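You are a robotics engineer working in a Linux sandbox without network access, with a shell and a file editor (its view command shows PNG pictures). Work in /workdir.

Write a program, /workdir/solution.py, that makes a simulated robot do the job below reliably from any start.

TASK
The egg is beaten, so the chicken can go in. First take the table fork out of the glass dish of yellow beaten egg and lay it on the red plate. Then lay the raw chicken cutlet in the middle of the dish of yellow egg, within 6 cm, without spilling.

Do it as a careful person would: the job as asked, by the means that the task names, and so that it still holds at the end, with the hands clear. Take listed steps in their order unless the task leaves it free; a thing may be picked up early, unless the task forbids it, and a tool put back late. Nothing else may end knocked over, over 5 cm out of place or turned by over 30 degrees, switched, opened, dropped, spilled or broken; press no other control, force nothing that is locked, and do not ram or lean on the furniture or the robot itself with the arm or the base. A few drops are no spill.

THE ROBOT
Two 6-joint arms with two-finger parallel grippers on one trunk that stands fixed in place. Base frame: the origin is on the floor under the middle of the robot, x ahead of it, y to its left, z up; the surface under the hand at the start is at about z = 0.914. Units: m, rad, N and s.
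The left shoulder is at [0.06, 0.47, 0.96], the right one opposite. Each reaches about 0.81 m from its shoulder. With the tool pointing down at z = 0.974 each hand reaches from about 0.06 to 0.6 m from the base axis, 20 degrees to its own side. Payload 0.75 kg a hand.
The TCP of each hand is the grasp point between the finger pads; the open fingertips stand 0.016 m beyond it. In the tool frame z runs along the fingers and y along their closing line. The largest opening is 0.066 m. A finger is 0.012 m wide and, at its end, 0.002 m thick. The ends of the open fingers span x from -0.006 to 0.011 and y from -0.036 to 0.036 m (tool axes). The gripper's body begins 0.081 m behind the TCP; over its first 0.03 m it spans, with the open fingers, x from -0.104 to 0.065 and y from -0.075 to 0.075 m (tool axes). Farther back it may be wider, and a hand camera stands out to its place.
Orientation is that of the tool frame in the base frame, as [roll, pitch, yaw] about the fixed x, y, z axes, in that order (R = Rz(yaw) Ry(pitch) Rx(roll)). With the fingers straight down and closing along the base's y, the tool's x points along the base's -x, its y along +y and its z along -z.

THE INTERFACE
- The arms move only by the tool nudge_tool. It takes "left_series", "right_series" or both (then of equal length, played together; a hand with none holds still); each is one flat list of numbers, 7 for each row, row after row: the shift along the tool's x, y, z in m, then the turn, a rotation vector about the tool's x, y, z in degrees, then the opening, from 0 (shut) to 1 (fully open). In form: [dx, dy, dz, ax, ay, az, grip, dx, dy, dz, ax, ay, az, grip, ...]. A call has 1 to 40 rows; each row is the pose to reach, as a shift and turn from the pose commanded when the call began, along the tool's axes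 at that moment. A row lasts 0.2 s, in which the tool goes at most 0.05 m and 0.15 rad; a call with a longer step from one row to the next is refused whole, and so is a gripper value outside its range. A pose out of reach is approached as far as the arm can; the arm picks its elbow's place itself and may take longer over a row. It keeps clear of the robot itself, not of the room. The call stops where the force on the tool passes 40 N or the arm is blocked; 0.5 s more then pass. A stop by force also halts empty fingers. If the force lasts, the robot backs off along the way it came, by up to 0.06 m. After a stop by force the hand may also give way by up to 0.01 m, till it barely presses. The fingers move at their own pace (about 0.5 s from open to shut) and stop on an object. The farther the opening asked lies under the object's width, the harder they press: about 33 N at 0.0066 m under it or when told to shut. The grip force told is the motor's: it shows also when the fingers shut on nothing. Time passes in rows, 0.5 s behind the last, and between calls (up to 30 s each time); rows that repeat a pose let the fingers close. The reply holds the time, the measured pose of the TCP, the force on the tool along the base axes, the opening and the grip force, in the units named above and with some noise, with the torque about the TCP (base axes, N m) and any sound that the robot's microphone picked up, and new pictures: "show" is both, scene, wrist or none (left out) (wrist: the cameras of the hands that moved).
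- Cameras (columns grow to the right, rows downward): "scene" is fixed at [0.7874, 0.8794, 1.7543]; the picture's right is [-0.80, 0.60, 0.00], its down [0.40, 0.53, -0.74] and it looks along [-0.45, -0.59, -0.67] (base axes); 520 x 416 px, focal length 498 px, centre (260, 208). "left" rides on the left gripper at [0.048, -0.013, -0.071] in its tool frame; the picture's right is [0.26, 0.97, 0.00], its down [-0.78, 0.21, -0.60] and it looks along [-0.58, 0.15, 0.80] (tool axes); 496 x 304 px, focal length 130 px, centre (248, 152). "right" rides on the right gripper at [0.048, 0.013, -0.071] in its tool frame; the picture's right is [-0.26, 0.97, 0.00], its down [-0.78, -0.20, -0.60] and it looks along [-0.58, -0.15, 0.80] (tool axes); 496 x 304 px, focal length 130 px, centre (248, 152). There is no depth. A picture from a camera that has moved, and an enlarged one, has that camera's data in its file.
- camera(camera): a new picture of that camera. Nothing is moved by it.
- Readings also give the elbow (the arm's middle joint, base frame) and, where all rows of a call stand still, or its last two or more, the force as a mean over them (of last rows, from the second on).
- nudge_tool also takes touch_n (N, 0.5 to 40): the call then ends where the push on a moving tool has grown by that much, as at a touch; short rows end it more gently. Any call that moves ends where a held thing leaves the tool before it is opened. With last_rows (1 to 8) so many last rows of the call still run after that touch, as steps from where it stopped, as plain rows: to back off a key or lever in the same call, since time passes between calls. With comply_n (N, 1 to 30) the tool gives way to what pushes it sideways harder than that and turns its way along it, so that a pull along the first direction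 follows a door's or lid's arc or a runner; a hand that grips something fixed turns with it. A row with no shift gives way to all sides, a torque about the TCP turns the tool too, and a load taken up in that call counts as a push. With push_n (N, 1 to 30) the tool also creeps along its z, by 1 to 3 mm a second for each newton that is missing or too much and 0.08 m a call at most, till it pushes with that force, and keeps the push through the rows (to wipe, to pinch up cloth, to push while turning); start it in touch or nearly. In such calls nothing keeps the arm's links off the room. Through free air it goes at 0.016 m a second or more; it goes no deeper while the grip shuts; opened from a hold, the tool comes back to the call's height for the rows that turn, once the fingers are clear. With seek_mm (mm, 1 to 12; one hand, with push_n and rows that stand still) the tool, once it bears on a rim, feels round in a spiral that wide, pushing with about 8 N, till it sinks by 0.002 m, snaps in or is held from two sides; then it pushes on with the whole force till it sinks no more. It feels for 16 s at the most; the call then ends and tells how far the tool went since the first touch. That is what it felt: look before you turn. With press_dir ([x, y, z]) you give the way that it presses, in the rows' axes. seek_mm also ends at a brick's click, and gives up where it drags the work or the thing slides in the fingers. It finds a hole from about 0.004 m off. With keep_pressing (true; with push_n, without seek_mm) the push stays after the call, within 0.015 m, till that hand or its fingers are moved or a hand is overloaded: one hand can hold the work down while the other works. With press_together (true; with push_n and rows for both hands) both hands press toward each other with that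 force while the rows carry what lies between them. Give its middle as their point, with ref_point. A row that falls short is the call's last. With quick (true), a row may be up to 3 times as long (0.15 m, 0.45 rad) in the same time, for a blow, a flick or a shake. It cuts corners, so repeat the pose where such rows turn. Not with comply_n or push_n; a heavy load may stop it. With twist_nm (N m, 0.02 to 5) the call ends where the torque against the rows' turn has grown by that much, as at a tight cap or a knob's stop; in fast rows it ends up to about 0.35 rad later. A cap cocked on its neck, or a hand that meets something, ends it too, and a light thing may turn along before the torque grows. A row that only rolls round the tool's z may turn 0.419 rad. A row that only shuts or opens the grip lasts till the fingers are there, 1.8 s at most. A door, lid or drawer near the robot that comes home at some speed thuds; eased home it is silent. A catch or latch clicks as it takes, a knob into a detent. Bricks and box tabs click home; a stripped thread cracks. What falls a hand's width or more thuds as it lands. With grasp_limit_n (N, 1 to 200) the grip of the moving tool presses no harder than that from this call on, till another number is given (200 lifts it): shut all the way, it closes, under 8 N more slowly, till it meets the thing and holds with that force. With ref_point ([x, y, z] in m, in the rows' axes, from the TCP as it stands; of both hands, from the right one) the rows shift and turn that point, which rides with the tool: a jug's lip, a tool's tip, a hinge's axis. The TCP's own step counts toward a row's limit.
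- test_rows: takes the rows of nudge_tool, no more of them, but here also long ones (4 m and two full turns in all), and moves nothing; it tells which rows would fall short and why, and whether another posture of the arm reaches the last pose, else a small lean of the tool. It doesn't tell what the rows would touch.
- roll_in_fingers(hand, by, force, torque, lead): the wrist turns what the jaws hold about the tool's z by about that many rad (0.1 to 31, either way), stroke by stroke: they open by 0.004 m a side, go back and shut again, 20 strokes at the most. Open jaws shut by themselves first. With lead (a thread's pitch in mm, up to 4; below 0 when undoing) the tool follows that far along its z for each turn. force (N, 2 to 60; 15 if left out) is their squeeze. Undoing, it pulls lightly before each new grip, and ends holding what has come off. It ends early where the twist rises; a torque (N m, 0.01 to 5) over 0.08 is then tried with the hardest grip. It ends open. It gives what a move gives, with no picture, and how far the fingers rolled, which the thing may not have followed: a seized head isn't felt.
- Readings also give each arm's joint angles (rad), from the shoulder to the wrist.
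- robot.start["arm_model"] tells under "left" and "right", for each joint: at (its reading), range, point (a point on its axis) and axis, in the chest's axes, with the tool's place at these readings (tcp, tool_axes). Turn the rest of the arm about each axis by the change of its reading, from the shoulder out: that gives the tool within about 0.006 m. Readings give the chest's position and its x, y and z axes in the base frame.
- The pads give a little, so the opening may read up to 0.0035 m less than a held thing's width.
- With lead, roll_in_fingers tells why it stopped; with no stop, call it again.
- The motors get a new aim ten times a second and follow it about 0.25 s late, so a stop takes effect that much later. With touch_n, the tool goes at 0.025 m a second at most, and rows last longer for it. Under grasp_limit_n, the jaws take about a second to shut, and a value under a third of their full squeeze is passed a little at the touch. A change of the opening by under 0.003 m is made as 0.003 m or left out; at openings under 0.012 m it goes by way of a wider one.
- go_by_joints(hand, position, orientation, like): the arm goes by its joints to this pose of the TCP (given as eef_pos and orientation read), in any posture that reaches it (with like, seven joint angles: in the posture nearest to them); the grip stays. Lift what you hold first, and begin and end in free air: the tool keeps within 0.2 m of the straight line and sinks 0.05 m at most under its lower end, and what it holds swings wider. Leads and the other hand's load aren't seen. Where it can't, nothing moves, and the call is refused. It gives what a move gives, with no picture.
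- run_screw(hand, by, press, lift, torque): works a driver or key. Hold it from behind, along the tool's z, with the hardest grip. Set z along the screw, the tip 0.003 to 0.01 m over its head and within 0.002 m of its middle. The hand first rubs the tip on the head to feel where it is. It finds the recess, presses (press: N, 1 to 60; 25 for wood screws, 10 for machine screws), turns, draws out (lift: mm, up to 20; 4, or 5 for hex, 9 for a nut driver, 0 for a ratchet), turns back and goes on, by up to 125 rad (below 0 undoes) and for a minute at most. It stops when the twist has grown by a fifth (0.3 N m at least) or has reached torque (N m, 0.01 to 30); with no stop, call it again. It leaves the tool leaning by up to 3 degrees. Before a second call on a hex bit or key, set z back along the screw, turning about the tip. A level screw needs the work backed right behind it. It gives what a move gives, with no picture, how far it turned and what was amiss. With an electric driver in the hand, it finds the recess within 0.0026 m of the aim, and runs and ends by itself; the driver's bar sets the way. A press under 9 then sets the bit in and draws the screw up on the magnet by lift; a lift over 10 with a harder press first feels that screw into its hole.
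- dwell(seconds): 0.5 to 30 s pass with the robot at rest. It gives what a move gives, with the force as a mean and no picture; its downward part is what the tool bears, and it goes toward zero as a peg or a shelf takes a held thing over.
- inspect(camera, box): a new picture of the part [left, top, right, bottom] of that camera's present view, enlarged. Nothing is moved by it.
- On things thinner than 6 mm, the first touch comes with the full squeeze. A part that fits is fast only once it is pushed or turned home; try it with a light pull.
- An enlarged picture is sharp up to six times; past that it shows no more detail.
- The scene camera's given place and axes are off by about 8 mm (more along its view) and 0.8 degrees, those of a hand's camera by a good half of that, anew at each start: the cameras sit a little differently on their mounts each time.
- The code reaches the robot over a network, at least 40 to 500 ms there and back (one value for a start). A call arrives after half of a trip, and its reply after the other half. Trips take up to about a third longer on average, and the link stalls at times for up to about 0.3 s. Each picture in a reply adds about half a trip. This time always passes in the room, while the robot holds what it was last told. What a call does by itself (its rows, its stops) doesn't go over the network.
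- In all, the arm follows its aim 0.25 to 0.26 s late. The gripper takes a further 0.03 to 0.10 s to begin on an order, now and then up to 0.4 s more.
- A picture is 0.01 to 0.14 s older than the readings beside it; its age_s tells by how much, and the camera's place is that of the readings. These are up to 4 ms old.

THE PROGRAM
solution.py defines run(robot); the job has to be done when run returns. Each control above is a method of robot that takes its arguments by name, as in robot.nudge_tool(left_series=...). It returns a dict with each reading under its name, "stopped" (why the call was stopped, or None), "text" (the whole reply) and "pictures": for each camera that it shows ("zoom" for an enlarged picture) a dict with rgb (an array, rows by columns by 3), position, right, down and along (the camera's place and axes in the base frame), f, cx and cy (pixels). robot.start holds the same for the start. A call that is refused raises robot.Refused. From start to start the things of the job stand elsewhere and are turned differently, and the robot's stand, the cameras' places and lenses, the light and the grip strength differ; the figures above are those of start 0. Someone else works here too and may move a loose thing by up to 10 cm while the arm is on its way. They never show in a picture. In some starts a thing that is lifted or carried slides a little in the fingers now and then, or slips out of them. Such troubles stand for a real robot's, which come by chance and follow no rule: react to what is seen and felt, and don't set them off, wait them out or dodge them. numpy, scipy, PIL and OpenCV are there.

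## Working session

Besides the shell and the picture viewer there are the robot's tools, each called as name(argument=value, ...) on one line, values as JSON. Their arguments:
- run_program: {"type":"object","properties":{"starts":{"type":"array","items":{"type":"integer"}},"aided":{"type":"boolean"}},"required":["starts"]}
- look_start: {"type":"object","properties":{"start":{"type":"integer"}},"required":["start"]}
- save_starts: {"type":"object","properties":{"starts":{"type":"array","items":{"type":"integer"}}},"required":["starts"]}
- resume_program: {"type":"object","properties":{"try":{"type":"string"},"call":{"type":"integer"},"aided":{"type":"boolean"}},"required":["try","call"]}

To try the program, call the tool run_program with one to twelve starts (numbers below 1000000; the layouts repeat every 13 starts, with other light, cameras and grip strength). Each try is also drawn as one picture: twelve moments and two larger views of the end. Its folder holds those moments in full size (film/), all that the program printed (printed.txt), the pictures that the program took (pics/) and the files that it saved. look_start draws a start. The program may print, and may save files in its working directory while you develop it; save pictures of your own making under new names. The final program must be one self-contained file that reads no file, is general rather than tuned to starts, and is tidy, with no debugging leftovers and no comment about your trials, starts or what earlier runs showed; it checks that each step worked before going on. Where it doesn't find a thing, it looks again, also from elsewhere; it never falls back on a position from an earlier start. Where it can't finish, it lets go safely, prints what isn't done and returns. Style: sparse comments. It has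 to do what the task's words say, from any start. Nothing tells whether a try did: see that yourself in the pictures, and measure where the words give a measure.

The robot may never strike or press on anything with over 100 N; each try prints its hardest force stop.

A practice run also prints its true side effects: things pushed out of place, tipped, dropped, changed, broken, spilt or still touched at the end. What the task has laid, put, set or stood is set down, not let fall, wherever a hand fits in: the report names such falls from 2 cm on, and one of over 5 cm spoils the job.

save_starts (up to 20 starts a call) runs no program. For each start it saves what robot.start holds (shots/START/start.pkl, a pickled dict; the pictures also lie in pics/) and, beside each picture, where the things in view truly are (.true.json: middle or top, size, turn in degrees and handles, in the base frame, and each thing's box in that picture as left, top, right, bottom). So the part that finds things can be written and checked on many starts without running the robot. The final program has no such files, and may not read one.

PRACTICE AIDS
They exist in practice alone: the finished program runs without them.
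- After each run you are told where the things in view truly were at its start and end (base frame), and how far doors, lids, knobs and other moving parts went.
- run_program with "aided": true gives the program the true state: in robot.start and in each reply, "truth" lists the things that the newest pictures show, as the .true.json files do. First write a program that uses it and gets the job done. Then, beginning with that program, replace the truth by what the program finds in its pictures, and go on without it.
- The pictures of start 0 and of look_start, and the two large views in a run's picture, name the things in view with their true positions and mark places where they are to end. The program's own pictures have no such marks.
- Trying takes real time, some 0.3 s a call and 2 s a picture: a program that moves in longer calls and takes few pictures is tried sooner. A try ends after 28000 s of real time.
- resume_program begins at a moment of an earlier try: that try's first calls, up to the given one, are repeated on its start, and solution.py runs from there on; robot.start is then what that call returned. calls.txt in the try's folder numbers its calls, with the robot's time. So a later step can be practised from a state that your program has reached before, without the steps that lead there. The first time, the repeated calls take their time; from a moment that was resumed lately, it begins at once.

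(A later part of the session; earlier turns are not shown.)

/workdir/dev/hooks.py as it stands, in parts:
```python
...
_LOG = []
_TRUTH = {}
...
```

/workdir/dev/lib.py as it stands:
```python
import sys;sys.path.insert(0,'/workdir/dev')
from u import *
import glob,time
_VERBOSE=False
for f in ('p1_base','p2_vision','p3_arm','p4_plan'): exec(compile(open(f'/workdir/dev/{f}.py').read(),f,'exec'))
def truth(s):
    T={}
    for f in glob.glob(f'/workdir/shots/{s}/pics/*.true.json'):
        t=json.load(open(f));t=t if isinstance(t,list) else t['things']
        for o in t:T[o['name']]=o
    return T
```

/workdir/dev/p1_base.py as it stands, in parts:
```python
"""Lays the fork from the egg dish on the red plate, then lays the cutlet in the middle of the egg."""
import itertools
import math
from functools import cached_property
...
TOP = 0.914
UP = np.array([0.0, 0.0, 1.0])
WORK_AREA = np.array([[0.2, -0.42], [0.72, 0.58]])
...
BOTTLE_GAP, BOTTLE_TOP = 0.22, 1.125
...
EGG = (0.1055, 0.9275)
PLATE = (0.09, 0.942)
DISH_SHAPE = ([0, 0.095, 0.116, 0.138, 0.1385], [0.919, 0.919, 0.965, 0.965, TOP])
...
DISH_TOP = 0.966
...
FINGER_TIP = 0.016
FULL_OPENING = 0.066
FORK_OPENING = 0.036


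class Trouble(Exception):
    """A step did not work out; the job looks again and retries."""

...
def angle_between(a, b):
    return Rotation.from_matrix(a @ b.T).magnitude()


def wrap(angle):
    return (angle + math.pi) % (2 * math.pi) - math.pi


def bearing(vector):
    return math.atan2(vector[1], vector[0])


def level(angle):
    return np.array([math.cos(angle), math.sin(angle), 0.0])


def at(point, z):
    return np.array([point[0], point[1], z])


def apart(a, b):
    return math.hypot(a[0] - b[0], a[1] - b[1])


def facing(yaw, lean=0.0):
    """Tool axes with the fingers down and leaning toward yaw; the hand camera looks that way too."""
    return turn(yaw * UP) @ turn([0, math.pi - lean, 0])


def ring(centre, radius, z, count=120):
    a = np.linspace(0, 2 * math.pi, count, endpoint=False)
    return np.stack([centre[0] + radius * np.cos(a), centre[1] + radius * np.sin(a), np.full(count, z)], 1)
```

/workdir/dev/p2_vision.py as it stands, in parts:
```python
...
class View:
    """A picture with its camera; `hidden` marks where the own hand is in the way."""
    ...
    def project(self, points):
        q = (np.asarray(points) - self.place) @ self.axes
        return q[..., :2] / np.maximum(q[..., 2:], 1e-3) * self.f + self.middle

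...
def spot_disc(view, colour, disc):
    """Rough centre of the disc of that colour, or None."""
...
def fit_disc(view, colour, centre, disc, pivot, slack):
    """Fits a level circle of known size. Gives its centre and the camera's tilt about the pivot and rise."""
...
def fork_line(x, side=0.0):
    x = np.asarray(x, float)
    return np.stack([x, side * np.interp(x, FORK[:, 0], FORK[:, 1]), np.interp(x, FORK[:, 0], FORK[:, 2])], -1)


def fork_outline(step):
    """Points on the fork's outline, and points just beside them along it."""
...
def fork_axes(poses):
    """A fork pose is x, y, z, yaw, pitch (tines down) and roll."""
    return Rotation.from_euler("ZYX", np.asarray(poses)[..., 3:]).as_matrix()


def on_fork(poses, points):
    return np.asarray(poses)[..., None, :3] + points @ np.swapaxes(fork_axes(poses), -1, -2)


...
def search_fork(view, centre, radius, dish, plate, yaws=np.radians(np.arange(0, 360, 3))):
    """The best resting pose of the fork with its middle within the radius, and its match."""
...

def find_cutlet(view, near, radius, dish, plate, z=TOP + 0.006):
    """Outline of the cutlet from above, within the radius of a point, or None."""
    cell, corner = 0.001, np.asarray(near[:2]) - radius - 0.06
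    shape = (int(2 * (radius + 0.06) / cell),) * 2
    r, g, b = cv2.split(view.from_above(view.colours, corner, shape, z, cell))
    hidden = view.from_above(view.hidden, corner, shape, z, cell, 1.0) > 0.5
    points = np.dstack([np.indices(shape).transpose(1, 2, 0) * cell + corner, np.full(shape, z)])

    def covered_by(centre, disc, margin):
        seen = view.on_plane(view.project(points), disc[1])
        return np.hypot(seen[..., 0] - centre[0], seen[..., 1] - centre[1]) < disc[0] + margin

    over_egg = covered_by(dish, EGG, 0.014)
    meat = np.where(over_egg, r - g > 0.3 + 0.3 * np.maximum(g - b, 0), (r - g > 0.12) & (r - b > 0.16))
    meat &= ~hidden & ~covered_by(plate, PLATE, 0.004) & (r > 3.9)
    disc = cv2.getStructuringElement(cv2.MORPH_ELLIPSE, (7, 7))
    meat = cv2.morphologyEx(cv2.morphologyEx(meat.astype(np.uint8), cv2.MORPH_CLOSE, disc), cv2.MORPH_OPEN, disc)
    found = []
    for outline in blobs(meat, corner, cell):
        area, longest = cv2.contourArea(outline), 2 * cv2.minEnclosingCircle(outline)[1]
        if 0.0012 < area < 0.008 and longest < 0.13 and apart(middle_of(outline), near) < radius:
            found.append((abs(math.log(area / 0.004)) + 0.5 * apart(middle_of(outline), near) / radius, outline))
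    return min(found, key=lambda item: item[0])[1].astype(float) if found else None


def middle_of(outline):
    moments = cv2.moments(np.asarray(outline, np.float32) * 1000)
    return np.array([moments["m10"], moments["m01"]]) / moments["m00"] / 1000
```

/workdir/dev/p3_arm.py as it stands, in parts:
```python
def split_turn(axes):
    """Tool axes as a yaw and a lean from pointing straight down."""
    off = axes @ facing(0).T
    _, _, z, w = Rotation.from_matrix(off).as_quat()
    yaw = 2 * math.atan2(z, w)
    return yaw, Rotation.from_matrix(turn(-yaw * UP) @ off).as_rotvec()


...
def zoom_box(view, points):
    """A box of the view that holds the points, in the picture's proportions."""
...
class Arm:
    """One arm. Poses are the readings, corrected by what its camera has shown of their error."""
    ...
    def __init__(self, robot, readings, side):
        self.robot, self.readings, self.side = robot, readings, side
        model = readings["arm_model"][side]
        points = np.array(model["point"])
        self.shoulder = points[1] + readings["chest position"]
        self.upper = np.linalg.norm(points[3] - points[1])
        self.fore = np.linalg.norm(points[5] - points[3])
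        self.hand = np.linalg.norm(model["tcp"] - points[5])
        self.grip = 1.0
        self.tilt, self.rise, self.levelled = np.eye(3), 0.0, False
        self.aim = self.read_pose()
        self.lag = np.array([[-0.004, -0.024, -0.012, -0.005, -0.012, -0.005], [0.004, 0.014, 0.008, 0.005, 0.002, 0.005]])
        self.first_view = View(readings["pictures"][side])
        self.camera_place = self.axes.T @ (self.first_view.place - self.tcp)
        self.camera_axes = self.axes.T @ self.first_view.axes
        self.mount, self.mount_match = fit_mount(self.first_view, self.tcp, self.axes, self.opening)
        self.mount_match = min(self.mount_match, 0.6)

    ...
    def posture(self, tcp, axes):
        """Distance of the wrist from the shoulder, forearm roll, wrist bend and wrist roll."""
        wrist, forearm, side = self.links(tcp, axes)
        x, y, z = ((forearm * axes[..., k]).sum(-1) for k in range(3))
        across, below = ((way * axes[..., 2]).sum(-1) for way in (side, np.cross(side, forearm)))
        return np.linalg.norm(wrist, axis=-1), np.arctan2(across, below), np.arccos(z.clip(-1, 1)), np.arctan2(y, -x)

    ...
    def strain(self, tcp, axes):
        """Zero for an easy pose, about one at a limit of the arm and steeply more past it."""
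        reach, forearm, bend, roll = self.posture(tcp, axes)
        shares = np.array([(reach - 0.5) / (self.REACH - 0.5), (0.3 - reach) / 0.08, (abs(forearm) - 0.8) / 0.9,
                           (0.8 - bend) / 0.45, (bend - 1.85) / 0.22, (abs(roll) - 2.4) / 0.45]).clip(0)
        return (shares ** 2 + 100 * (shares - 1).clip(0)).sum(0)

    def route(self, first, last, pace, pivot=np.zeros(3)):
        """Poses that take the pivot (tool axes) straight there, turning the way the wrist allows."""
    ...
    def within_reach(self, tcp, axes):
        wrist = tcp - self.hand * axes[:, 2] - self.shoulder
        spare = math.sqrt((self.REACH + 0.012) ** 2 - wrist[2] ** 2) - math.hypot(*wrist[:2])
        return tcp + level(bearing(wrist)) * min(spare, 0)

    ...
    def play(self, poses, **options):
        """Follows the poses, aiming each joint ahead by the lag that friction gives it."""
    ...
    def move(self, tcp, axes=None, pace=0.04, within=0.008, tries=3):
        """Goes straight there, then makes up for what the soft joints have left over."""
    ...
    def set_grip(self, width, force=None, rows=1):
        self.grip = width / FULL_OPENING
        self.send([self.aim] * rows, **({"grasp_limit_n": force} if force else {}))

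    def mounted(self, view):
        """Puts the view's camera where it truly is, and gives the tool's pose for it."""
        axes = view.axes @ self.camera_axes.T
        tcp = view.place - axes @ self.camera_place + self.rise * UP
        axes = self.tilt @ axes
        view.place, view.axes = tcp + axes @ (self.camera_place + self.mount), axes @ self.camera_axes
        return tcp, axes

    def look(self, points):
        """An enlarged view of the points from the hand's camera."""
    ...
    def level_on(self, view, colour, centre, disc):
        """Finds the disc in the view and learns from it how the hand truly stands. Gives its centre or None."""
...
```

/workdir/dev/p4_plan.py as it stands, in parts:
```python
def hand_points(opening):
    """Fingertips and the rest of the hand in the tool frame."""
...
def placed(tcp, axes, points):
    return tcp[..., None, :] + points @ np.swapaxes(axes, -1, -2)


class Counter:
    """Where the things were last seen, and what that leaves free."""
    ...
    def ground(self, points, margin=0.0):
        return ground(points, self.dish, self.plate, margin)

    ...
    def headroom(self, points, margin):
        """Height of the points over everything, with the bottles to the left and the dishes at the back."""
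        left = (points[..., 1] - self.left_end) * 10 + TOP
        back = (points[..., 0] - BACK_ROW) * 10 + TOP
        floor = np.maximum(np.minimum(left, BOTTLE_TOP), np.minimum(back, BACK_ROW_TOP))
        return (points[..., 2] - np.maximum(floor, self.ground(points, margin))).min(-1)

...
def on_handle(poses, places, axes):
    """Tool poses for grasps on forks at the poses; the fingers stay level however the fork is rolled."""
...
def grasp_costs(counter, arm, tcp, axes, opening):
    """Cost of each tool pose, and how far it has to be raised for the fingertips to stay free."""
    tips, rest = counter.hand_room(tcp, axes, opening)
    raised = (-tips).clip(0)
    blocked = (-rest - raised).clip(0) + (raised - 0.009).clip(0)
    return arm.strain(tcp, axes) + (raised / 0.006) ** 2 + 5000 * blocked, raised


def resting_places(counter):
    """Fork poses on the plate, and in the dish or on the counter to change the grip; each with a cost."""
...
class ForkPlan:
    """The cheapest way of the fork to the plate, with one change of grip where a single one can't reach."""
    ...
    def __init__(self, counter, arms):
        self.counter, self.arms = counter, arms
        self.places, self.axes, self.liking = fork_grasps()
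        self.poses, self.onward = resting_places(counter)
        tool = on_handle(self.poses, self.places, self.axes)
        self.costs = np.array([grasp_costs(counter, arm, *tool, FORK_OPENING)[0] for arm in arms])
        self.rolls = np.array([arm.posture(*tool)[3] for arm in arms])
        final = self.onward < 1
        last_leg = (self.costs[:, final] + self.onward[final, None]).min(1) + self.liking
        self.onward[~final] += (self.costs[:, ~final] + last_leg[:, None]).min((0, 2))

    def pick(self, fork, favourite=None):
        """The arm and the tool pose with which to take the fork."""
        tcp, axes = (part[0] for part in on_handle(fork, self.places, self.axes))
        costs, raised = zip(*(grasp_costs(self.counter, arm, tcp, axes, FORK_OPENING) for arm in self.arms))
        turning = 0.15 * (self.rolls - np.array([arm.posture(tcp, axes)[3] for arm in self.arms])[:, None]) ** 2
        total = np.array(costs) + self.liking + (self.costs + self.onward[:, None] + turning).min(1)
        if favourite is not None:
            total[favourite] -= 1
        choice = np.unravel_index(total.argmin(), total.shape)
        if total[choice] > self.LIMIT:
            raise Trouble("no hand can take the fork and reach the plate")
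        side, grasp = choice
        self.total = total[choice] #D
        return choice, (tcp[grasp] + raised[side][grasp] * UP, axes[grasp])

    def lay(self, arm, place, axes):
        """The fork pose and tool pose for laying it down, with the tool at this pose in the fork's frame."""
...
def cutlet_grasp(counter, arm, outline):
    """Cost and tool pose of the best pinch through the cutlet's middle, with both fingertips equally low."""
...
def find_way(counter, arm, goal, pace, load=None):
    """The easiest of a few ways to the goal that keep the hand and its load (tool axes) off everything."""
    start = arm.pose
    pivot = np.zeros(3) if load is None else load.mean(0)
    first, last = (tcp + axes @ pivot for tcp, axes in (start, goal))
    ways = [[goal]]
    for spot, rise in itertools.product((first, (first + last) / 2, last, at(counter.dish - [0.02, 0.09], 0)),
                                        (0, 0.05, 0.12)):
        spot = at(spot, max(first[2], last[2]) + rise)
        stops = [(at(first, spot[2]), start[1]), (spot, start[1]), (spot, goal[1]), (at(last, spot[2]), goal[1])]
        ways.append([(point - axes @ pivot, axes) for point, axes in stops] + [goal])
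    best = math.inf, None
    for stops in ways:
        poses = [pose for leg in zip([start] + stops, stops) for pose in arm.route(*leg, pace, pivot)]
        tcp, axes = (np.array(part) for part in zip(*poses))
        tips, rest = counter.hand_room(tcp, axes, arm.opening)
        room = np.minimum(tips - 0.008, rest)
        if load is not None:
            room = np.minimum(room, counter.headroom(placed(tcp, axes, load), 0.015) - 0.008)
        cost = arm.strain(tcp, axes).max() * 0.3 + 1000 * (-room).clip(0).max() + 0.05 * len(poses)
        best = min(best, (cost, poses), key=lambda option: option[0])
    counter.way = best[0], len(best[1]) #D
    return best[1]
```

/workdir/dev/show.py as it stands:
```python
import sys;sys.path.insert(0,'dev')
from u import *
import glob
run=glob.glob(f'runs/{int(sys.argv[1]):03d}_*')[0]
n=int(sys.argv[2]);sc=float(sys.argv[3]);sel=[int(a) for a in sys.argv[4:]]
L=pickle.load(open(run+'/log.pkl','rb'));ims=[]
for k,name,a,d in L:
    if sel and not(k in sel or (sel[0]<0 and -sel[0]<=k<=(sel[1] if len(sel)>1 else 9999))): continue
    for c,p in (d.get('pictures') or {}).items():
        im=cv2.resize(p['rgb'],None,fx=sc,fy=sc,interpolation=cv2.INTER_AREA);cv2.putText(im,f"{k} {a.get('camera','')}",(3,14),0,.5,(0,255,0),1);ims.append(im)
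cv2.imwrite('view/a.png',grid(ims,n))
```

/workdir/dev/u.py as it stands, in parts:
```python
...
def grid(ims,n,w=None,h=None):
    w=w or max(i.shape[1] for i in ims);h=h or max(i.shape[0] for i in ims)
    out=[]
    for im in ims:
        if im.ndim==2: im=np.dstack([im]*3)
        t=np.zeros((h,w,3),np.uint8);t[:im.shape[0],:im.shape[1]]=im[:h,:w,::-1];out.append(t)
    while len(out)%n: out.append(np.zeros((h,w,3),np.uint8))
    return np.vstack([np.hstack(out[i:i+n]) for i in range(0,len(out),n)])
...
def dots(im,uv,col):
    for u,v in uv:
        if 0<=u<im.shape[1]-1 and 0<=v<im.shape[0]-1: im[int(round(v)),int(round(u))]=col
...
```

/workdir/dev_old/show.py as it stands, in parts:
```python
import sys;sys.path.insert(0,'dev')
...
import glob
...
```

```bash
cd /workdir && python3 - <<'E'
p=open('dev/p4_plan.py').read()
old=p[p.index("        self.poses, self.onward = resting_places(counter)"):p.index("        if favourite is not None:")]
new='''        self.poses, extra = resting_places(counter)
        self.costs, self.rolls, _ = self.rate(*on_handle(self.poses, self.places, self.axes))
        self.onward = np.where(extra < 1, extra, math.inf)
        self.onward = np.array([cost if cost < 1 else cost + self.totals(self.costs[:, k], self.rolls[:, k]).min()
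                                for k, cost in enumerate(extra)])

    def rate(self, tcp, axes):
        costs, raised = zip(*(grasp_costs(self.counter, arm, tcp, axes, FORK_OPENING) for arm in self.arms))
        return np.array(costs), np.array([arm.posture(tcp, axes)[3] for arm in self.arms]), raised[0]

    def totals(self, costs, rolls):
        """The whole way's cost for each arm and grasp, from what it costs them to take the fork."""
        turning = 0.15 * (self.rolls - rolls[:, None]) ** 2
        return costs + self.liking + (self.costs + self.onward[:, None] + turning).min(1)

    def pick(self, fork, favourite=None):
        """The arm and the tool pose with which to take the fork."""
        tcp, axes = (part[0] for part in on_handle(fork, self.places, self.axes))
        costs, rolls, raised = self.rate(tcp, axes)
        total = self.totals(costs, rolls)
'''
p=p.replace(old,new)
p=p.replace("        side, grasp = choice\n","        grasp = choice[1]\n").replace("raised[side][grasp]","raised[grasp]")
p=p.replace("cost = arm.strain(tcp, axes).max() * 0.3 + 1000 * (-room).clip(0).max() + 0.05 * len(poses)","cost = 0.05 * (1 + 0.3 * arm.strain(tcp, axes)).sum() + 1000 * (-room).clip(0).max()")
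open('dev/p4_plan.py','w').write(p)
E
cat > dev/p5_job.py <<'E'
class Job:
    """Looks, moves and checks, step by step."""

    SWEEP = [np.array([x, y]) for y in (0.08, 0.27, -0.11, 0.46, -0.3) for x in (0.36, 0.55)]

    def __init__(self, robot):
        self.robot, self.readings = robot, dict(robot.start)
        self.scene = View(robot.start["pictures"]["scene"])
        self.scene_shift = np.zeros(3)
        self.arms = [Arm(robot, self.readings, side) for side in ("left", "right")]
        self.counter = Counter()
        self.load = {}
        self.fork_done = self.cutlet_done = self.cutlet_laid = False

    def travel(self, arm, tcp, axes, pace=0.04, within=0.012):
        for other in self.arms:
            if other is not arm:
                self.park(other)
        arm.play(find_way(self.counter, arm, (tcp, axes), pace, self.load.get(arm)))
        arm.move(tcp, axes, within=within, tries=1)

    def park(self, arm):
        home = at(arm.shoulder + [0.17, 0, 0], PARK_HEIGHT)
        if np.linalg.norm(arm.tcp - home) > 0.04:
            above = arm.within_reach(at(arm.tcp, PARK_HEIGHT), arm.axes), arm.axes
            arm.play(arm.route(arm.pose, above, 0.048) + arm.route(above, (home, facing(0)), 0.048))

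    def scene_view(self, points=None):
        if points is None:
            view = View(self.robot.camera(camera="scene")["pictures"]["scene"])
        else:
            box = zoom_box(self.scene, points - self.scene_shift)
            view = View(self.robot.inspect(camera="scene", box=box)["pictures"]["zoom"])
        view.place = view.place + self.scene_shift
        return view

    def hand_view(self, spot, radius, arm=None):
        """A view from above by the hand that gets there best."""
        arm = arm or min(self.arms, key=lambda a: apart(a.shoulder, spot) - 0.15 * (a is self.arms[0]))
        yaw = bearing(at(spot, 0) - arm.shoulder)
        tcp = arm.within_reach(at(spot, 1.14) - 0.03 * level(yaw), facing(yaw))
        for other in self.arms:
            if other is not arm:
                self.park(other)
        above = at(arm.tcp, max(arm.tcp[2], 1.08)), arm.axes
        arm.play(arm.route(arm.pose, above, 0.048) + arm.route(above, (tcp, facing(yaw)), 0.048))
        return arm.look(ring(spot, radius, 0.94))

    def views(self, near, radius):
        """Spots with a view of each: the expected one first, then the whole counter from several places."""
        for spots in ([near], self.SWEEP):
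            for arm in self.arms:
                self.park(arm)
            for spot in spots:
                yield spot, self.scene_view(ring(spot, radius, 0.95))
            for spot in spots:
                yield spot, self.hand_view(spot, radius)

    def survey(self):
        """Finds the dish and the plate, and the cutlet if it shows, from afar."""
        for arm in self.arms:
            self.park(arm)
        view, found = self.scene_view(), {}
        others = self.views(WORK_AREA.mean(0), 0.3)
        while True:
            for name, colour, disc in (("dish", view.yellow, EGG), ("plate", view.red, PLATE)):
                rough = None if name in found else spot_disc(view, colour, disc)
                fit = rough is not None and fit_disc(view, colour, rough, disc, view.place, [0.002, 0.002, 0.008])
                if fit:
                    found[name] = fit[0]
            if len(found) == 2:
                break
            _, view = next(others, (None, None))
            if view is None:
                raise Trouble("the dish of egg and the red plate were not both found")
        counter = self.counter
        counter.dish, counter.plate = found["dish"], found["plate"]
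        counter.left_end = min(counter.left_end, counter.dish[1] + BOTTLE_GAP)
        outline = find_cutlet(view, WORK_AREA.mean(0), 0.5, counter.dish, counter.plate)
        if outline is not None:
            counter.cutlet = middle_of(outline)
        dbg(self, 'survey') #D

    def sight(self, arm, view, name):
        """Finds the dish or the plate in a hand's view, also where it has been moved to. None if it isn't seen."""
        colour, disc = (view.yellow, EGG) if name == "dish" else (view.red, PLATE)
        centre = arm.level_on(view, colour, getattr(self.counter, name), disc)
        if centre is None:
            rough = spot_disc(view, colour, disc)
            centre = None if rough is None else arm.level_on(view, colour, rough, disc)
        if centre is not None:
            setattr(self.counter, name, centre)
        dbg(self, f'sight {name} {centre is not None}', arm) #D
        return centre

    def get_bearings(self):
        """Learns how the left hand truly stands, and puts the scene camera's picture in line with it."""
        self.survey()
        arm, counter = self.arms[0], self.counter
        before = counter.dish
        if self.sight(arm, self.hand_view(before, 0.17, arm), "dish") is not None:
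            shift = counter.dish - before
            if np.linalg.norm(shift) < 0.035:
                self.scene_shift[:2] += shift
                counter.plate = counter.plate + shift

    def find_fork(self):
        counter = self.counter
        near = counter.dish if counter.fork is None else counter.fork[:2]
        for spot, view in self.views(near, 0.22):
            pose, match = search_fork(view, spot, 0.135, counter.dish, counter.plate)
            dbg(self, f'find_fork {pose} {match:.2f}') #D
            if match > FORK_MATCH:
                counter.fork = pose
                return
        raise Trouble("the fork was not found")

    def sight_fork(self, arm):
        """Finds the fork again from close by."""
        counter, fork = self.counter, self.counter.fork
        view = arm.look(np.vstack([on_fork(fork, fork_line([-0.11, 0.11], side)) for side in (-4, 4)]))
        for name, reach in (("dish", 0.16), ("plate", 0.1)):
            if apart(fork, getattr(counter, name)) < reach:
                self.sight(arm, view, name)
        pose, match = search_fork(view, fork, 0.03, counter.dish, counter.plate, fork[3] + np.arange(-0.3, 0.3, 0.04))
        dbg(self, f'sight_fork {pose} {match:.2f}', arm) #D
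        if match < FORK_MATCH:
            raise Trouble("the fork is no longer where it was")
        counter.fork = pose

    def take_fork(self):
        counter, choice, arm = self.counter, None, None
        for _ in range(5):
            plan = ForkPlan(counter, self.arms)
            choice, (tcp, axes) = plan.pick(counter.fork, choice)
            if arm is self.arms[choice[0]] and apart(arm.tcp, tcp) < 0.025 and angle_between(arm.axes, axes) < 0.2:
                break
            arm = self.arms[choice[0]]
            if not arm.levelled:
                self.sight(arm, self.hand_view(counter.plate, 0.13, arm), "plate")
            dbg(self, f'plan {arm.side} {plan.total:.1f} s {plan.places[choice[1]][0]:.3f} beta {math.degrees(math.asin(plan.axes[choice[1]][0,2])):.0f} flip {choice[1]%2}') #D
            arm.grip = 1.0
            self.travel(arm, tcp + 0.045 * UP, axes)
            self.sight_fork(arm)
        else:
            raise Trouble("the fork's place stays unsure")
        arm.grip = (FORK_OPENING + 0.008) / FULL_OPENING
        arm.move(tcp + 0.02 * UP, axes, pace=0.015, within=0.003, tries=2)
        arm.move(tcp, axes, pace=0.008, within=0.0025, tries=2)
        arm.look(on_fork(counter.fork, fork_line([-0.11, 0.11]))) #D
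        dbg(self, f'at grasp {tcp} {arm.tcp}', arm) #D
        upright = fork_axes(counter.fork * [1, 1, 1, 1, 1, 0])
        place, axes = upright.T @ (tcp - counter.fork[:3]), upright.T @ axes
        arm.set_grip(0, 200, rows=4)
        dbg(self, f'shut {arm.opening}', arm) #D
        if not 0.002 < arm.opening < 0.022:
            raise Trouble("the fingers missed the fork")
        self.load[arm] = (fork_line(np.linspace(-0.1, 0.1, 9)) - place) @ axes
        lowest = placed(*arm.pose, self.load[arm])[:, 2].min()
        arm.move(arm.tcp + max(DISH_TOP + 0.016 - lowest, 0.03) * UP, pace=0.02, within=0.01, tries=1)
        return arm, place, axes

    def lay_fork(self, arm, place, grasp):
        counter, seen = self.counter, False
        for _ in range(5):
            pose, (tcp, axes) = ForkPlan(counter, self.arms).lay(arm, place, grasp)
            if seen and apart(arm.tcp, tcp) < 0.03 and angle_between(arm.axes, axes) < 0.3:
                break
            name = min(("dish", "plate"), key=lambda thing: apart(pose, getattr(counter, thing)))
            dbg(self, f'lay {name} {pose}') #D
            self.travel(arm, tcp + (0.065 if name == "dish" else 0.045) * UP, axes, pace=0.03)
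            centre = getattr(counter, name)
            seen = self.sight(arm, arm.look(ring(centre, 0.16, 0.94)), name) is not None
            if not seen:
                self.glance(name)
                seen = True
        arm.move(tcp + 0.02 * UP, axes, pace=0.015, within=0.004, tries=1)
        arm.move(tcp, axes, pace=0.008, within=0.003, tries=1)
        self.scene_view(ring(pose, 0.13, 0.95)) #D
        dbg(self, f'at lay {tcp} {arm.tcp}', arm) #D
        if arm.opening < 0.002:
            raise Trouble("the fork has slipped out")
        counter.fork = pose
        self.release(arm, FORK_OPENING)

    def glance(self, name):
        """Finds the dish or the plate with the scene camera, past the arm."""
        view = self.scene_view()
        colour, disc = (view.yellow, EGG) if name == "dish" else (view.red, PLATE)
        rough = spot_disc(view, colour, disc)
        fit = rough is not None and fit_disc(view, colour, rough, disc, view.place, [0.002, 0.002, 0.008])
        if fit:
            setattr(self.counter, name, fit[0])
        dbg(self, f'glance {name} {bool(fit)}') #D

    def release(self, arm, width):
        for share in (0.25, 0.6, 1.0):
            arm.set_grip(arm.opening + share * max(width - arm.opening, 0))
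        self.load.pop(arm, None)
        arm.move(arm.tcp + 0.07 * UP, pace=0.02, within=0.02, tries=1)
        arm.grip = 1.0

    def recover(self):
        """Sets down what a hand still holds, opens both and draws them back."""
        for arm in self.arms:
            if arm in self.load and arm.opening > 0.002:
                points = np.vstack([self.load[arm], hand_points(arm.opening)[0]])
                drop = self.counter.headroom(placed(*arm.pose, points), 0.003)
                with contextlib.suppress(Trouble):
                    arm.move(arm.tcp - max(drop - 0.003, 0) * UP, pace=0.012, within=0.004, tries=1)
            if arm.grip < 1:
                self.release(arm, FULL_OPENING)
            self.park(arm)

    def fork_to_plate(self):
        self.find_fork()
        self.fork_done = apart(self.counter.fork, self.counter.plate) < 0.055
        if not self.fork_done:
            arm, place, axes = self.take_fork()
            try:
                self.lay_fork(arm, place, axes)
            except Trouble:
                self.counter.fork[:2] = placed(*arm.pose, self.load.get(arm, np.zeros((1, 3)))).mean(0)[:2]
                raise

    def find_cutlet(self):
        counter = self.counter
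        for spot, view in self.views(self.SWEEP[0] if counter.cutlet is None else counter.cutlet, 0.2):
            outline = find_cutlet(view, spot, 0.15, counter.dish, counter.plate)
            if outline is not None:
                counter.cutlet = middle_of(outline)
                dbg(self, 'find_cutlet') #D
                return outline
        raise Trouble("the cutlet was not found")

    def take_cutlet(self, arm, outline):
        counter, seen = self.counter, False
        for _ in range(5):
            cost, (tcp, axes) = cutlet_grasp(counter, arm, outline)
            dbg(self, f'cutlet plan {cost:.1f} {np.degrees(np.r_[split_turn(axes)])}') #D
            if cost > 30:
                raise Trouble("the cutlet is out of reach")
            if seen and apart(arm.tcp, tcp) < 0.025 and angle_between(arm.axes, axes) < 0.3:
                break
            arm.grip = 1.0
            self.travel(arm, tcp + 0.045 * UP, axes)
            view = arm.look(ring(counter.cutlet, 0.08, TOP))
            outline, seen = find_cutlet(view, counter.cutlet, 0.06, counter.dish, counter.plate), True
            if outline is None:
                raise Trouble("the cutlet is no longer where it was")
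            counter.cutlet = middle_of(outline)
            dbg(self, 'sight_cutlet', arm) #D
        else:
            raise Trouble("the cutlet's place stays unsure")
        arm.move(tcp + 0.022 * UP, axes, pace=0.015, within=0.003, tries=2)
        arm.move(tcp, axes, pace=0.006, within=0.002, tries=1)
        arm.look(ring(counter.cutlet, 0.06, TOP)) #D
        dbg(self, f'at cutlet {tcp} {arm.tcp}', arm) #D
        arm.set_grip(0, CUTLET_FORCE, rows=8)
        self.load[arm] = (ring(counter.cutlet, 0.04, counter.ground(tcp) - 0.003, 8) - arm.tcp) @ arm.axes
        arm.move(at(arm.tcp, DISH_TOP + 0.035), pace=0.012, within=0.01, tries=1)
        dbg(self, f'lifted {arm.opening}', arm) #D
        if not 0.006 < arm.opening < 0.058:
            raise Trouble("the fingers missed the cutlet")

    def lay_cutlet(self, arm):
        counter = self.counter
        yaw = bearing(at(counter.dish, 0) - arm.shoulder)
        lean = min(math.acos(-arm.axes[2, 2]), 0.35)
        axes = facing(yaw + np.clip(wrap(split_turn(arm.axes)[0] - yaw), -1, 1), lean)
        for _ in range(4):
            before = counter.dish
            self.travel(arm, at(before, DISH_TOP + 0.04) - axes[:, 2] * FINGER_TIP, axes, pace=0.03)
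            if self.sight(arm, arm.look(ring(before, 0.2, 0.93)), "dish") is None:
                self.glance("dish")
            if apart(before, counter.dish) < 0.03:
                break
        tcp = at(counter.dish, DISH_SHAPE[1][0] + 0.004 + 0.012 * lean) - axes[:, 2] * FINGER_TIP
        arm.move(tcp + 0.025 * UP, axes, pace=0.015, within=0.005, tries=1)
        arm.move(tcp, axes, pace=0.006, within=0.003, tries=1)
        self.scene_view(ring(counter.dish, 0.13, 0.95)) #D
        dbg(self, f'at egg {tcp} {arm.tcp} {arm.opening}', arm) #D
        counter.cutlet = counter.dish
        self.release(arm, FULL_OPENING)

    def cutlet_to_egg(self):
        outline, arm = self.find_cutlet(), self.arms[0]
        self.cutlet_done = apart(self.counter.cutlet, self.counter.dish) < 0.04
        if not self.cutlet_done:
            self.take_cutlet(arm, outline)
            self.lay_cutlet(arm)

    def do(self):
        """Works at the first thing not yet seen to be done, till both are."""
        self.get_bearings()
        for _ in range(14):
            try:
                if not self.fork_done:
                    self.fork_to_plate()
                elif not self.cutlet_done:
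                    self.cutlet_to_egg()
                else:
                    return
            except (Trouble, self.robot.Refused) as trouble:
                print(f"Trying again: {trouble}")
                self.recover()
                self.survey()


def run(robot):
    job = Job(robot)
    try:
        job.do()
    except (Trouble, robot.Refused) as trouble:
        print(f"Stopped: {trouble}")
    with contextlib.suppress(Trouble, robot.Refused):
        job.recover()
    if not job.fork_done:
        print("Not done: the fork is not known to lie on the red plate.")
    if not job.cutlet_done:
        print("Not done: the cutlet is not known to lie in the middle of the egg.")
E
python3 - <<'E'
p=open('/workdir/dev/p1_base.py').read()
p=p.replace("import itertools\n","import contextlib\nimport itertools\n").replace('''FORK_OPENING = 0.036
''','''FORK_OPENING = 0.036
FORK_MATCH = 0.5
CUTLET_FORCE = 6
PARK_HEIGHT = 1.17
''')
open('/workdir/dev/p1_base.py','w').write(p)
p=open('/workdir/dev/hooks.py').read()
p+='''
def dbg(job, text, arm=None):
    c = job.counter; n = job.robot.n; out = f'[{n} {job.readings["time_s"]:.0f}s] {text}'
    def e(name, v, k=2):
        t = _TRUTH.get(name)
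        if v is None: return ''
        return f' {name}' + (f'_err {((v[:k] - t["centre"][:k]) * 1000).round()}' if t else f' {v[:k].round(3)}')
    w = text.split()[0]
    if w in ('survey',): out += e('dish', c.dish) + e('plate', c.plate) + e('cutlet', c.cutlet)
    if w in ('sight', 'glance'): name = text.split()[1]; out += e(name, getattr(c, name))
    if w == 'sight': out += f' tilt {Rotation.from_matrix(arm.tilt).as_rotvec(degrees=True).round(1)[:2]} rise {arm.rise*1000:.1f} mm {arm.mount_match:.2f}'
    if 'cutlet' in w and w != 'cutlet': out += e('cutlet', c.cutlet)
    t = _TRUTH.get('fork')
    if t and ('fork' in w or w in ('shut', 'at')): out += f' | fork {t["centre"]} {math.radians(t["yaw"]):.3f} {t["tilt"]}'
    if w == 'at': out += f' F {job.readings[arm.side + "_force"]}'
    print(out)
    _LOG.append((n, 'dbg', dict(text=text, dish=c.dish, plate=c.plate, fork=None if c.fork is None else c.fork.copy(), cutlet=c.cutlet, shift=job.scene_shift.copy(), arms=[(a.tilt, a.rise, a.mount) for a in job.arms]), {}))
'''
open('/workdir/dev/hooks.py','w').write(p)
E
cat > dev/build.sh <<'E'
#!/bin/bash
cd /workdir
if [ "$1" = final ]; then cat dev/p1_base.py dev/p2_vision.py dev/p3_arm.py dev/p4_plan.py dev/p5_job.py | grep -v ' #D$' > solution.py
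else cat dev/p1_base.py dev/p2_vision.py dev/p3_arm.py dev/p4_plan.py ${2:-dev/p5_job.py} dev/hooks.py > solution.py; fi
python3 -c "import ast;ast.parse(open('solution.py').read())"; wc -l solution.py
E
chmod +x dev/build.sh; dev/build.sh; python3 /tmp/t.py | cut -c1-170
```

```text
1186 solution.py
0 yaw 165.0 rest [0.9606 0.3544]
   left total 6.2 s -0.080 beta 0 flip 1 pick [ 0.52  0.14  1.11 -0.39] lay yaw 60 on dish 0.393 [ 0.45 -0.36  1.24  1.35] ways [0.4 8. ] [ 1. 20.] t 0.3
   left total 1.7 s -0.086 beta 45 flip 0 pick [ 0.51  0.34  1.69 -2.23] lay yaw 320 on plate 0.03 [ 0.55  0.41  0.74 -0.62] ways [ 0.8 15. ] [ 1.4 24. ] t 0.3
1 yaw -92.0 rest [0.9606 0.3544]
   left total 0.4 s -0.083 beta 20 flip 0 pick [0.43 0.02 1.35 1.59] lay yaw 290 on plate 0.03 [ 0.52 -0.18  1.13  0.6 ] ways [ 0.8 16. ] [ 1. 19.] t 0.2
2 yaw 146.0 rest [0.9606 0.3544]
   left total 1.6 s -0.083 beta 20 flip 1 pick [ 0.52 -0.    1.49  0.04] lay yaw 340 on plate 0.03 [0.55 0.2  1.23 2.43] ways [0.4 8. ] [ 3. 51.] t 0.2
3 yaw -53.0 rest [0.9606 0.3544]
   left total 1.7 s -0.048 beta 25 flip 0 pick [ 0.37 -0.05  1.24  0.76] lay yaw 310 on plate 0.012 [ 0.57 -0.01  1.11  0.02] ways [ 0.5 10. ] [ 1.7 20. ] t 0.2
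4 yaw -10.0 rest [0.9606 0.3544]
   left total 1.5 s -0.086 beta 45 flip 0 pick [ 0.29  0.38  1.1  -1.07] lay yaw 320 on plate 0.03 [ 0.56  0.34  0.72 -0.5 ] ways [0.3 6. ] [ 1.2 23. ] t 0.2
5 yaw 175.0 rest [0.9606 0.3544]
   left total 5.6 s -0.077 beta -20 flip 0 pick [0.49 0.41 0.69 2.51] lay yaw 320 on dish 0.459 [0.43 0.21 1.89 0.31] ways [ 2.3 37. ] [ 2. 27.] t 0.2
   left total 0.6 s -0.085 beta 35 flip 0 pick [ 0.31 -0.15  1.12  0.63] lay yaw 300 on plate 0.03 [ 0.52 -0.2   0.81  0.36] ways [ 0.5 10. ] [ 1.1 21. ] t 0.2
6 yaw -20.0 rest [0.9606 0.3544]
   left total 0.5 s -0.084 beta 30 flip 0 pick [ 0.29 -0.02  1.25  0.14] lay yaw 310 on plate 0.03 [ 0.53  0.05  0.91 -0.11] ways [0.3 6. ] [ 1.2 24. ] t 0.2
7 yaw 49.0 rest [0.9606 0.3544]
   left total 0.6 s -0.083 beta 25 flip 0 pick [ 0.42  0.07  1.36 -1.7 ] lay yaw 330 on plate 0.03 [ 0.53  0.16  1.02 -0.41] ways [0.5 9. ] [ 1. 20.] t 0.2
9 yaw 48.0 rest [0.9606 0.3544]
   left total 1.8 s -0.086 beta 45 flip 0 pick [ 0.49  0.36  1.61 -2.12] lay yaw 320 on plate 0.03 [ 0.56  0.4   0.75 -0.6 ] ways [ 0.7 13. ] [ 1.3 23. ] t 0.2
10 yaw -140.0 rest [0.9606 0.3544]
   left total 5.3 s -0.078 beta -15 flip 0 pick [0.5  0.61 1.1  1.89] lay yaw 320 on dish 0.494 [0.41 0.22 1.81 0.36] ways [ 1.6 29. ] [ 1. 19.] t 0.2
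   left total 0.8 s -0.085 beta 35 flip 0 pick [ 0.31 -0.18  1.14  0.73] lay yaw 310 on plate 0.03 [ 0.54 -0.04  0.83  0.08] ways [ 0.5 10. ] [ 1.1 22. ] t 0.2
11 yaw -173.0 rest [0.9606 0.3544]
   left total 6.1 s -0.064 beta -15 flip 0 pick [0.51 0.52 0.98 2.15] lay yaw 320 on dish 0.469 [0.44 0.04 1.86 0.07] ways [ 3.8 48. ] [ 1.4 25. ] t 0.2
   left total 1.3 s -0.085 beta 40 flip 0 pick [ 0.29 -0.06  1.    0.17] lay yaw 300 on plate 0.03 [ 0.56 -0.11  0.79  0.18] ways [ 7.9 11. ] [ 1.1 22. ] t 0.2
12 yaw -107.0 rest [0.9606 0.3544]
   left total 1.2 s -0.083 beta 25 flip 0 pick [ 0.52 -0.06  1.52  1.98] lay yaw 300 on plate 0.03 [ 0.55 -0.11  1.07  0.27] ways [ 1. 19.] [ 1.4 25. ] t 0.2
```

run_program(starts=[7], aided=true)

```text
start 7: the program ran to its end; ended at 546 s after 473 calls; force stops 0; side effects: none; picture: runs/009_start7/film.png
truly, at the start (base frame, m): table fork middle [0.354, 0.284, 0.963], turned 49.0 degrees; red side plate middle [0.539, -0.006, 0.928], turned 97.0 degrees; chicken cutlet middle [0.357, 0.05, 0.921]; egg pie dish middle [0.442, 0.319, 0.94], turned 83.0 degrees; nozzle cap middle [0.395, 0.66, 1.041], turned -80.0 degrees; oil squeeze bottle middle [0.336, 0.652, 1.0], turned -80.0 degrees; vinegar squeeze bottle middle [0.395, 0.66, 0.972], turned -80.0 degrees; cayenne jar lid middle [0.559, 0.616, 1.014], turned -38.0 degrees; cayenne pepper jar middle [0.559, 0.616, 0.966], turned -38.0 degrees; lid middle [0.354, 0.726, 1.109], turned -90.0 degrees; olive oil bottle middle [0.354, 0.726, 1.015], turned -90.0 degrees
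truly, at the end (base frame, m): table fork middle [0.508, 0.014, 0.947], turned -33.0 degrees; red side plate middle [0.539, -0.006, 0.928], turned 97.0 degrees; chicken cutlet middle [0.445, 0.321, 0.926]; egg pie dish middle [0.442, 0.319, 0.94], turned 83.0 degrees; nozzle cap middle [0.336, 0.652, 1.096], turned -80.0 degrees; oil squeeze bottle middle [0.336, 0.652, 1.0], turned -80.0 degrees; nozzle cap middle [0.395, 0.66, 1.041], turned -80.0 degrees; lid middle [0.354, 0.726, 1.109], turned -90.0 degrees; vinegar squeeze bottle middle [0.395, 0.66, 0.972], turned -80.0 degrees; olive oil bottle middle [0.354, 0.726, 1.015], turned -90.0 degrees; cayenne jar lid middle [0.559, 0.616, 1.014], turned -38.0 degrees; cayenne pepper jar middle [0.559, 0.616, 0.966], turned -38.0 degrees
truly, parts that move: kitchen tongs arm turns from 0 (shut) to 7 (open) degrees: -0 at the start, -0 to -0 on the way, -0 at the end; utensil unit top drawer slides from 0 (shut) to 460 (open) mm: 0 at the start, 0 to 0 on the way, 0 at the end
ght_fork [0.3593 0.2964 0.9592 0.9055 0.3337 0.1649] 0.67 | fork [0.354, 0.284, 0.963] 0.855 21
[12 21s] at grasp [0.3102 0.235  0.9889] [0.31   0.2349 0.989 ] | fork [0.354, 0.284, 0.963] 0.855 21 F [3.1, -2.2, 7.9]
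[13 23s] shut 0.0127 | fork [0.354, 0.284, 0.963] 0.855 21
[14 24s] lay plate [0.5166 0.0025 0.9466 5.7596 0.0404 0.    ]
[16 30s] sight plate True plate_err [5. 9.] tilt [-1.6  0. ] rise 6.2 mm 0.90
[19 33s] at lay [0.4459 0.0601 0.9543] [0.446  0.0604 0.9521] | fork [0.508, 0.014, 0.949] -0.576 5 F [14.4, -18.5, 1.5]
[25 42s] find_fork [0.5098 0.0279 0.9431 5.7426 0.0849 0.0929] 0.65 | fork [0.508, 0.014, 0.947] -0.576 3
[26 42s] find_cutlet cutlet_err [2. 7.]
[26 42s] cutlet plan 0.6 [-50.   0.  -5.   0.]
[28 48s] sight_cutlet cutlet_err [7. 2.]
[28 48s] cutlet plan 0.6 [-50.  -0. -10.  -0.]
[32 52s] at cutlet [0.357  0.0564 0.9316] [0.3568 0.0567 0.9353] | fork [0.508, 0.014, 0.947] -0.576 3 F [7.3, -10.2, 18.3]
[34 58s] lifted 0.0325
[36 62s] sight dish True dish_err [-1.  4.] tilt [-1.2 -0.9] rise 2.4 mm 0.90
[39 65s] at egg [0.4392 0.3253 0.9409] [0.4407 0.3251 0.9403] 0.0244 | fork [0.508, 0.014, 0.947] -0.576 3 F [3.5, 0.4, 6.7]
Trying again: the cutlet was not found
[83 120s] survey dish_err [2. 4.] plate_err [ 4. -6.] cutlet_err [-4.  2.]
Trying again: the cutlet was not found
[122 163s] survey dish_err [2. 5.] plate_err [ 4. -6.] cutlet_err [-4.  2.]
Trying again: the cutlet was not found
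[161 205s] survey dish_err [2. 5.] plate_err [ 4. -6.] cutlet_err [-4.  2.]
Trying again: the cutlet was not found
[200 248s] survey dish_err [2. 4.] plate_err [ 4. -6.] cutlet_err [-4.  2.]
Trying again: the cutlet was not found
[239 291s] survey dish_err [2. 5.] plate_err [ 4. -6.] cutlet_err [-4.  2.]
Trying again: the cutlet was not found
[278 334s] survey dish_err [2. 6.] plate_err [ 4. -6.] cutlet_err [-4.  2.]
Trying again: the cutlet was not found
[317 377s] survey dish_err [2. 4.] plate_err [ 4. -6.] cutlet_err [-4.  2.]
Trying again: the cutlet was not found
[356 418s] survey dish_err [2. 5.] plate_err [ 4. -6.] cutlet_err [-4.  2.]
Trying again: the cutlet was not found
[395 461s] survey dish_err [2. 4.] plate_err [ 4. -6.] cutlet_err [-4.  2.]
Trying again: the cutlet was not found
[434 504s] survey dish_err [2. 6.] plate_err [ 4. -6.] cutlet_err [-4.  2.]
Trying again: the cutlet was not found
[473 546s] survey dish_err [2. 4.] plate_err [ 4. -6.] cutlet_err [-4.  2.]
Not done: the cutlet is not known to lie in the middle of the egg.
```

```bash
cd /workdir && head -12 runs/009_start7/printed.txt; python3 dev/show.py 9 4 0.75 -1 52
```

```text
[3 6s] survey dish_err [ 0. -2.] plate_err [  1. -14.] cutlet_err [-1. -1.]
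[5 9s] sight dish True dish_err [2. 6.] tilt [-2.2 -1.3] rise 1.3 mm 0.90
[7 12s] find_fork [ 0.3492  0.2991  0.96    0.8941  0.3647 -0.0199] 0.67 | fork [0.354, 0.284, 0.963] 0.855 21
[7 12s] plan left 0.7 s -0.084 beta 30 flip 0
[9 17s] sight dish False dish_err [2. 6.] tilt [-2.2 -1.3] rise 1.3 mm 0.90
[9 17s] sight_fork [0.3593 0.2964 0.9592 0.9055 0.3337 0.1649] 0.67 | fork [0.354, 0.284, 0.963] 0.855 21
[12 21s] at grasp [0.3102 0.235  0.9889] [0.31   0.2349 0.989 ] | fork [0.354, 0.284, 0.963] 0.855 21 F [3.1, -2.2, 7.9]
[13 23s] shut 0.0127 | fork [0.354, 0.284, 0.963] 0.855 21
[14 24s] lay plate [0.5166 0.0025 0.9466 5.7596 0.0404 0.    ]
[16 30s] sight plate True plate_err [5. 9.] tilt [-1.6  0. ] rise 6.2 mm 0.90
[19 33s] at lay [0.4459 0.0601 0.9543] [0.446  0.0604 0.9521] | fork [0.508, 0.014, 0.949] -0.576 5 F [14.4, -18.5, 1.5]
[25 42s] find_fork [0.5098 0.0279 0.9431 5.7426 0.0849 0.0929] 0.65 | fork [0.508, 0.014, 0.947] -0.576 3
```

View /workdir/view/a.png

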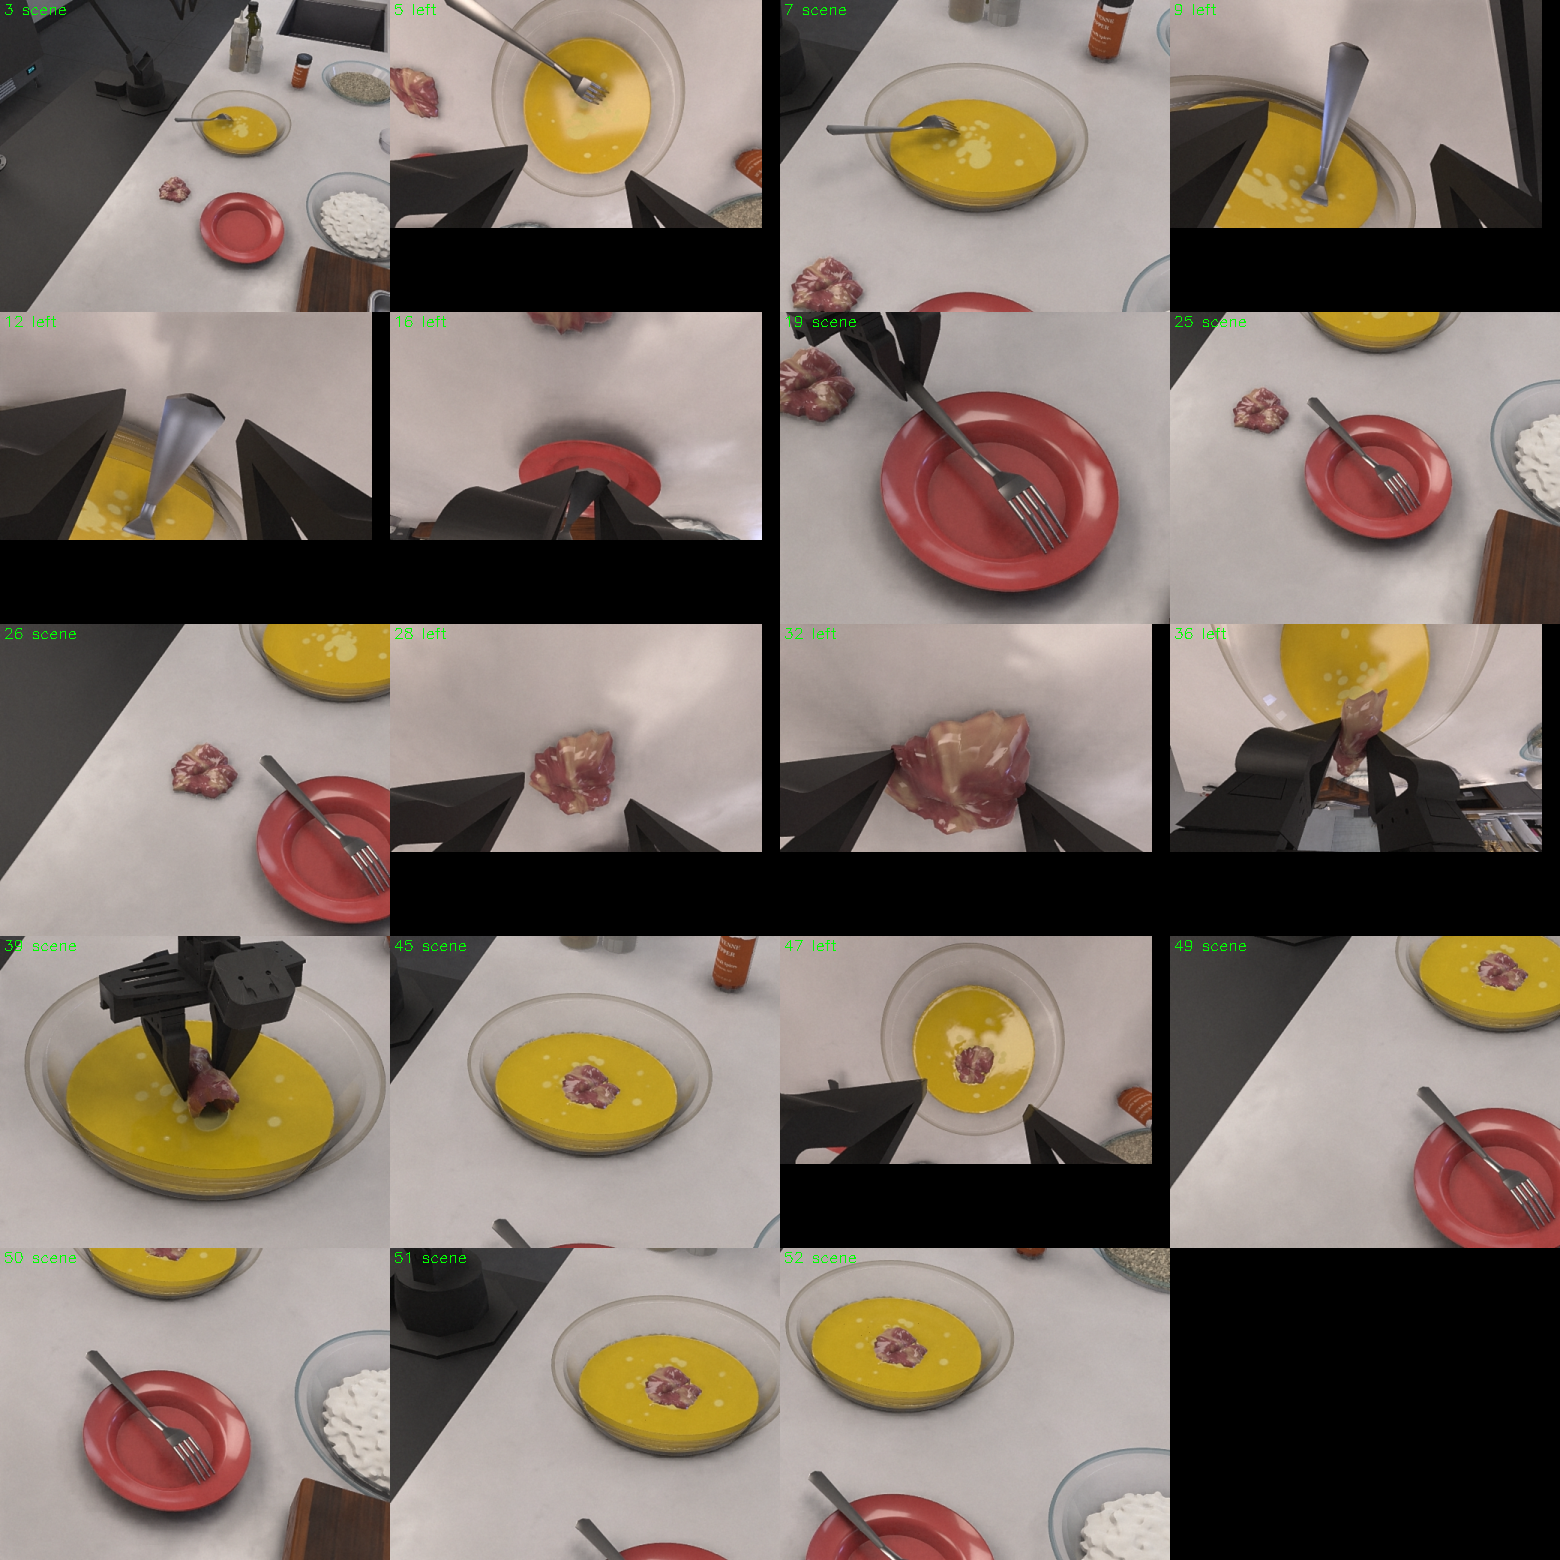

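```bash
cd /workdir && cat > /tmp/t2.py <<'E'
exec(open('/workdir/dev/lib.py').read())
L=pickle.load(open('runs/009_start7/log.pkl','rb'))
P={k:d['pictures'] for k,n,a,d in L if d.get('pictures')}
ims=[]
for k in (45,47):
    v=View(P[k]['zoom']);r,g,b=cv2.split(v.colours)
    ims+=[v.rgb,np.uint8(np.clip((r-g)*400,0,255)),np.uint8(np.clip((r-g-.4*np.maximum(g-b,0))*600,0,255))]
st=pickle.load(open('shots/7/start.pkl','rb'));A=Arm(None,dict(st),'left')
D={k:a for k,n,a,d in L if n=='dbg'}
for k,kd in ((9,9),(7,7),(25,25)):
    v=View(P[k]['zoom']);dd=D[kd]
    if k==9:
        A.tilt,A.rise,A.mount=dd['arms'][0];A.mounted(v)
    else: v.place=v.place+dd['shift']
    pose=np.array(eval(re.sub(r'\s+',',',[a for kk,n,a,d in L if n=='dbg' and kk==k and 'fork' in a['text']][0]['text'].split('[')[1].split(']')[0].strip()))) if (re:=__import__('re')) else 0
    im=v.rgb.copy();dots(im,v.project(on_fork(pose,fork_outline(.002)[0])),(0,255,0));ims.append(im)
cv2.imwrite('view/a.png',grid(ims,3))
E
python3 /tmp/t2.py
```

```text
(no output)
```

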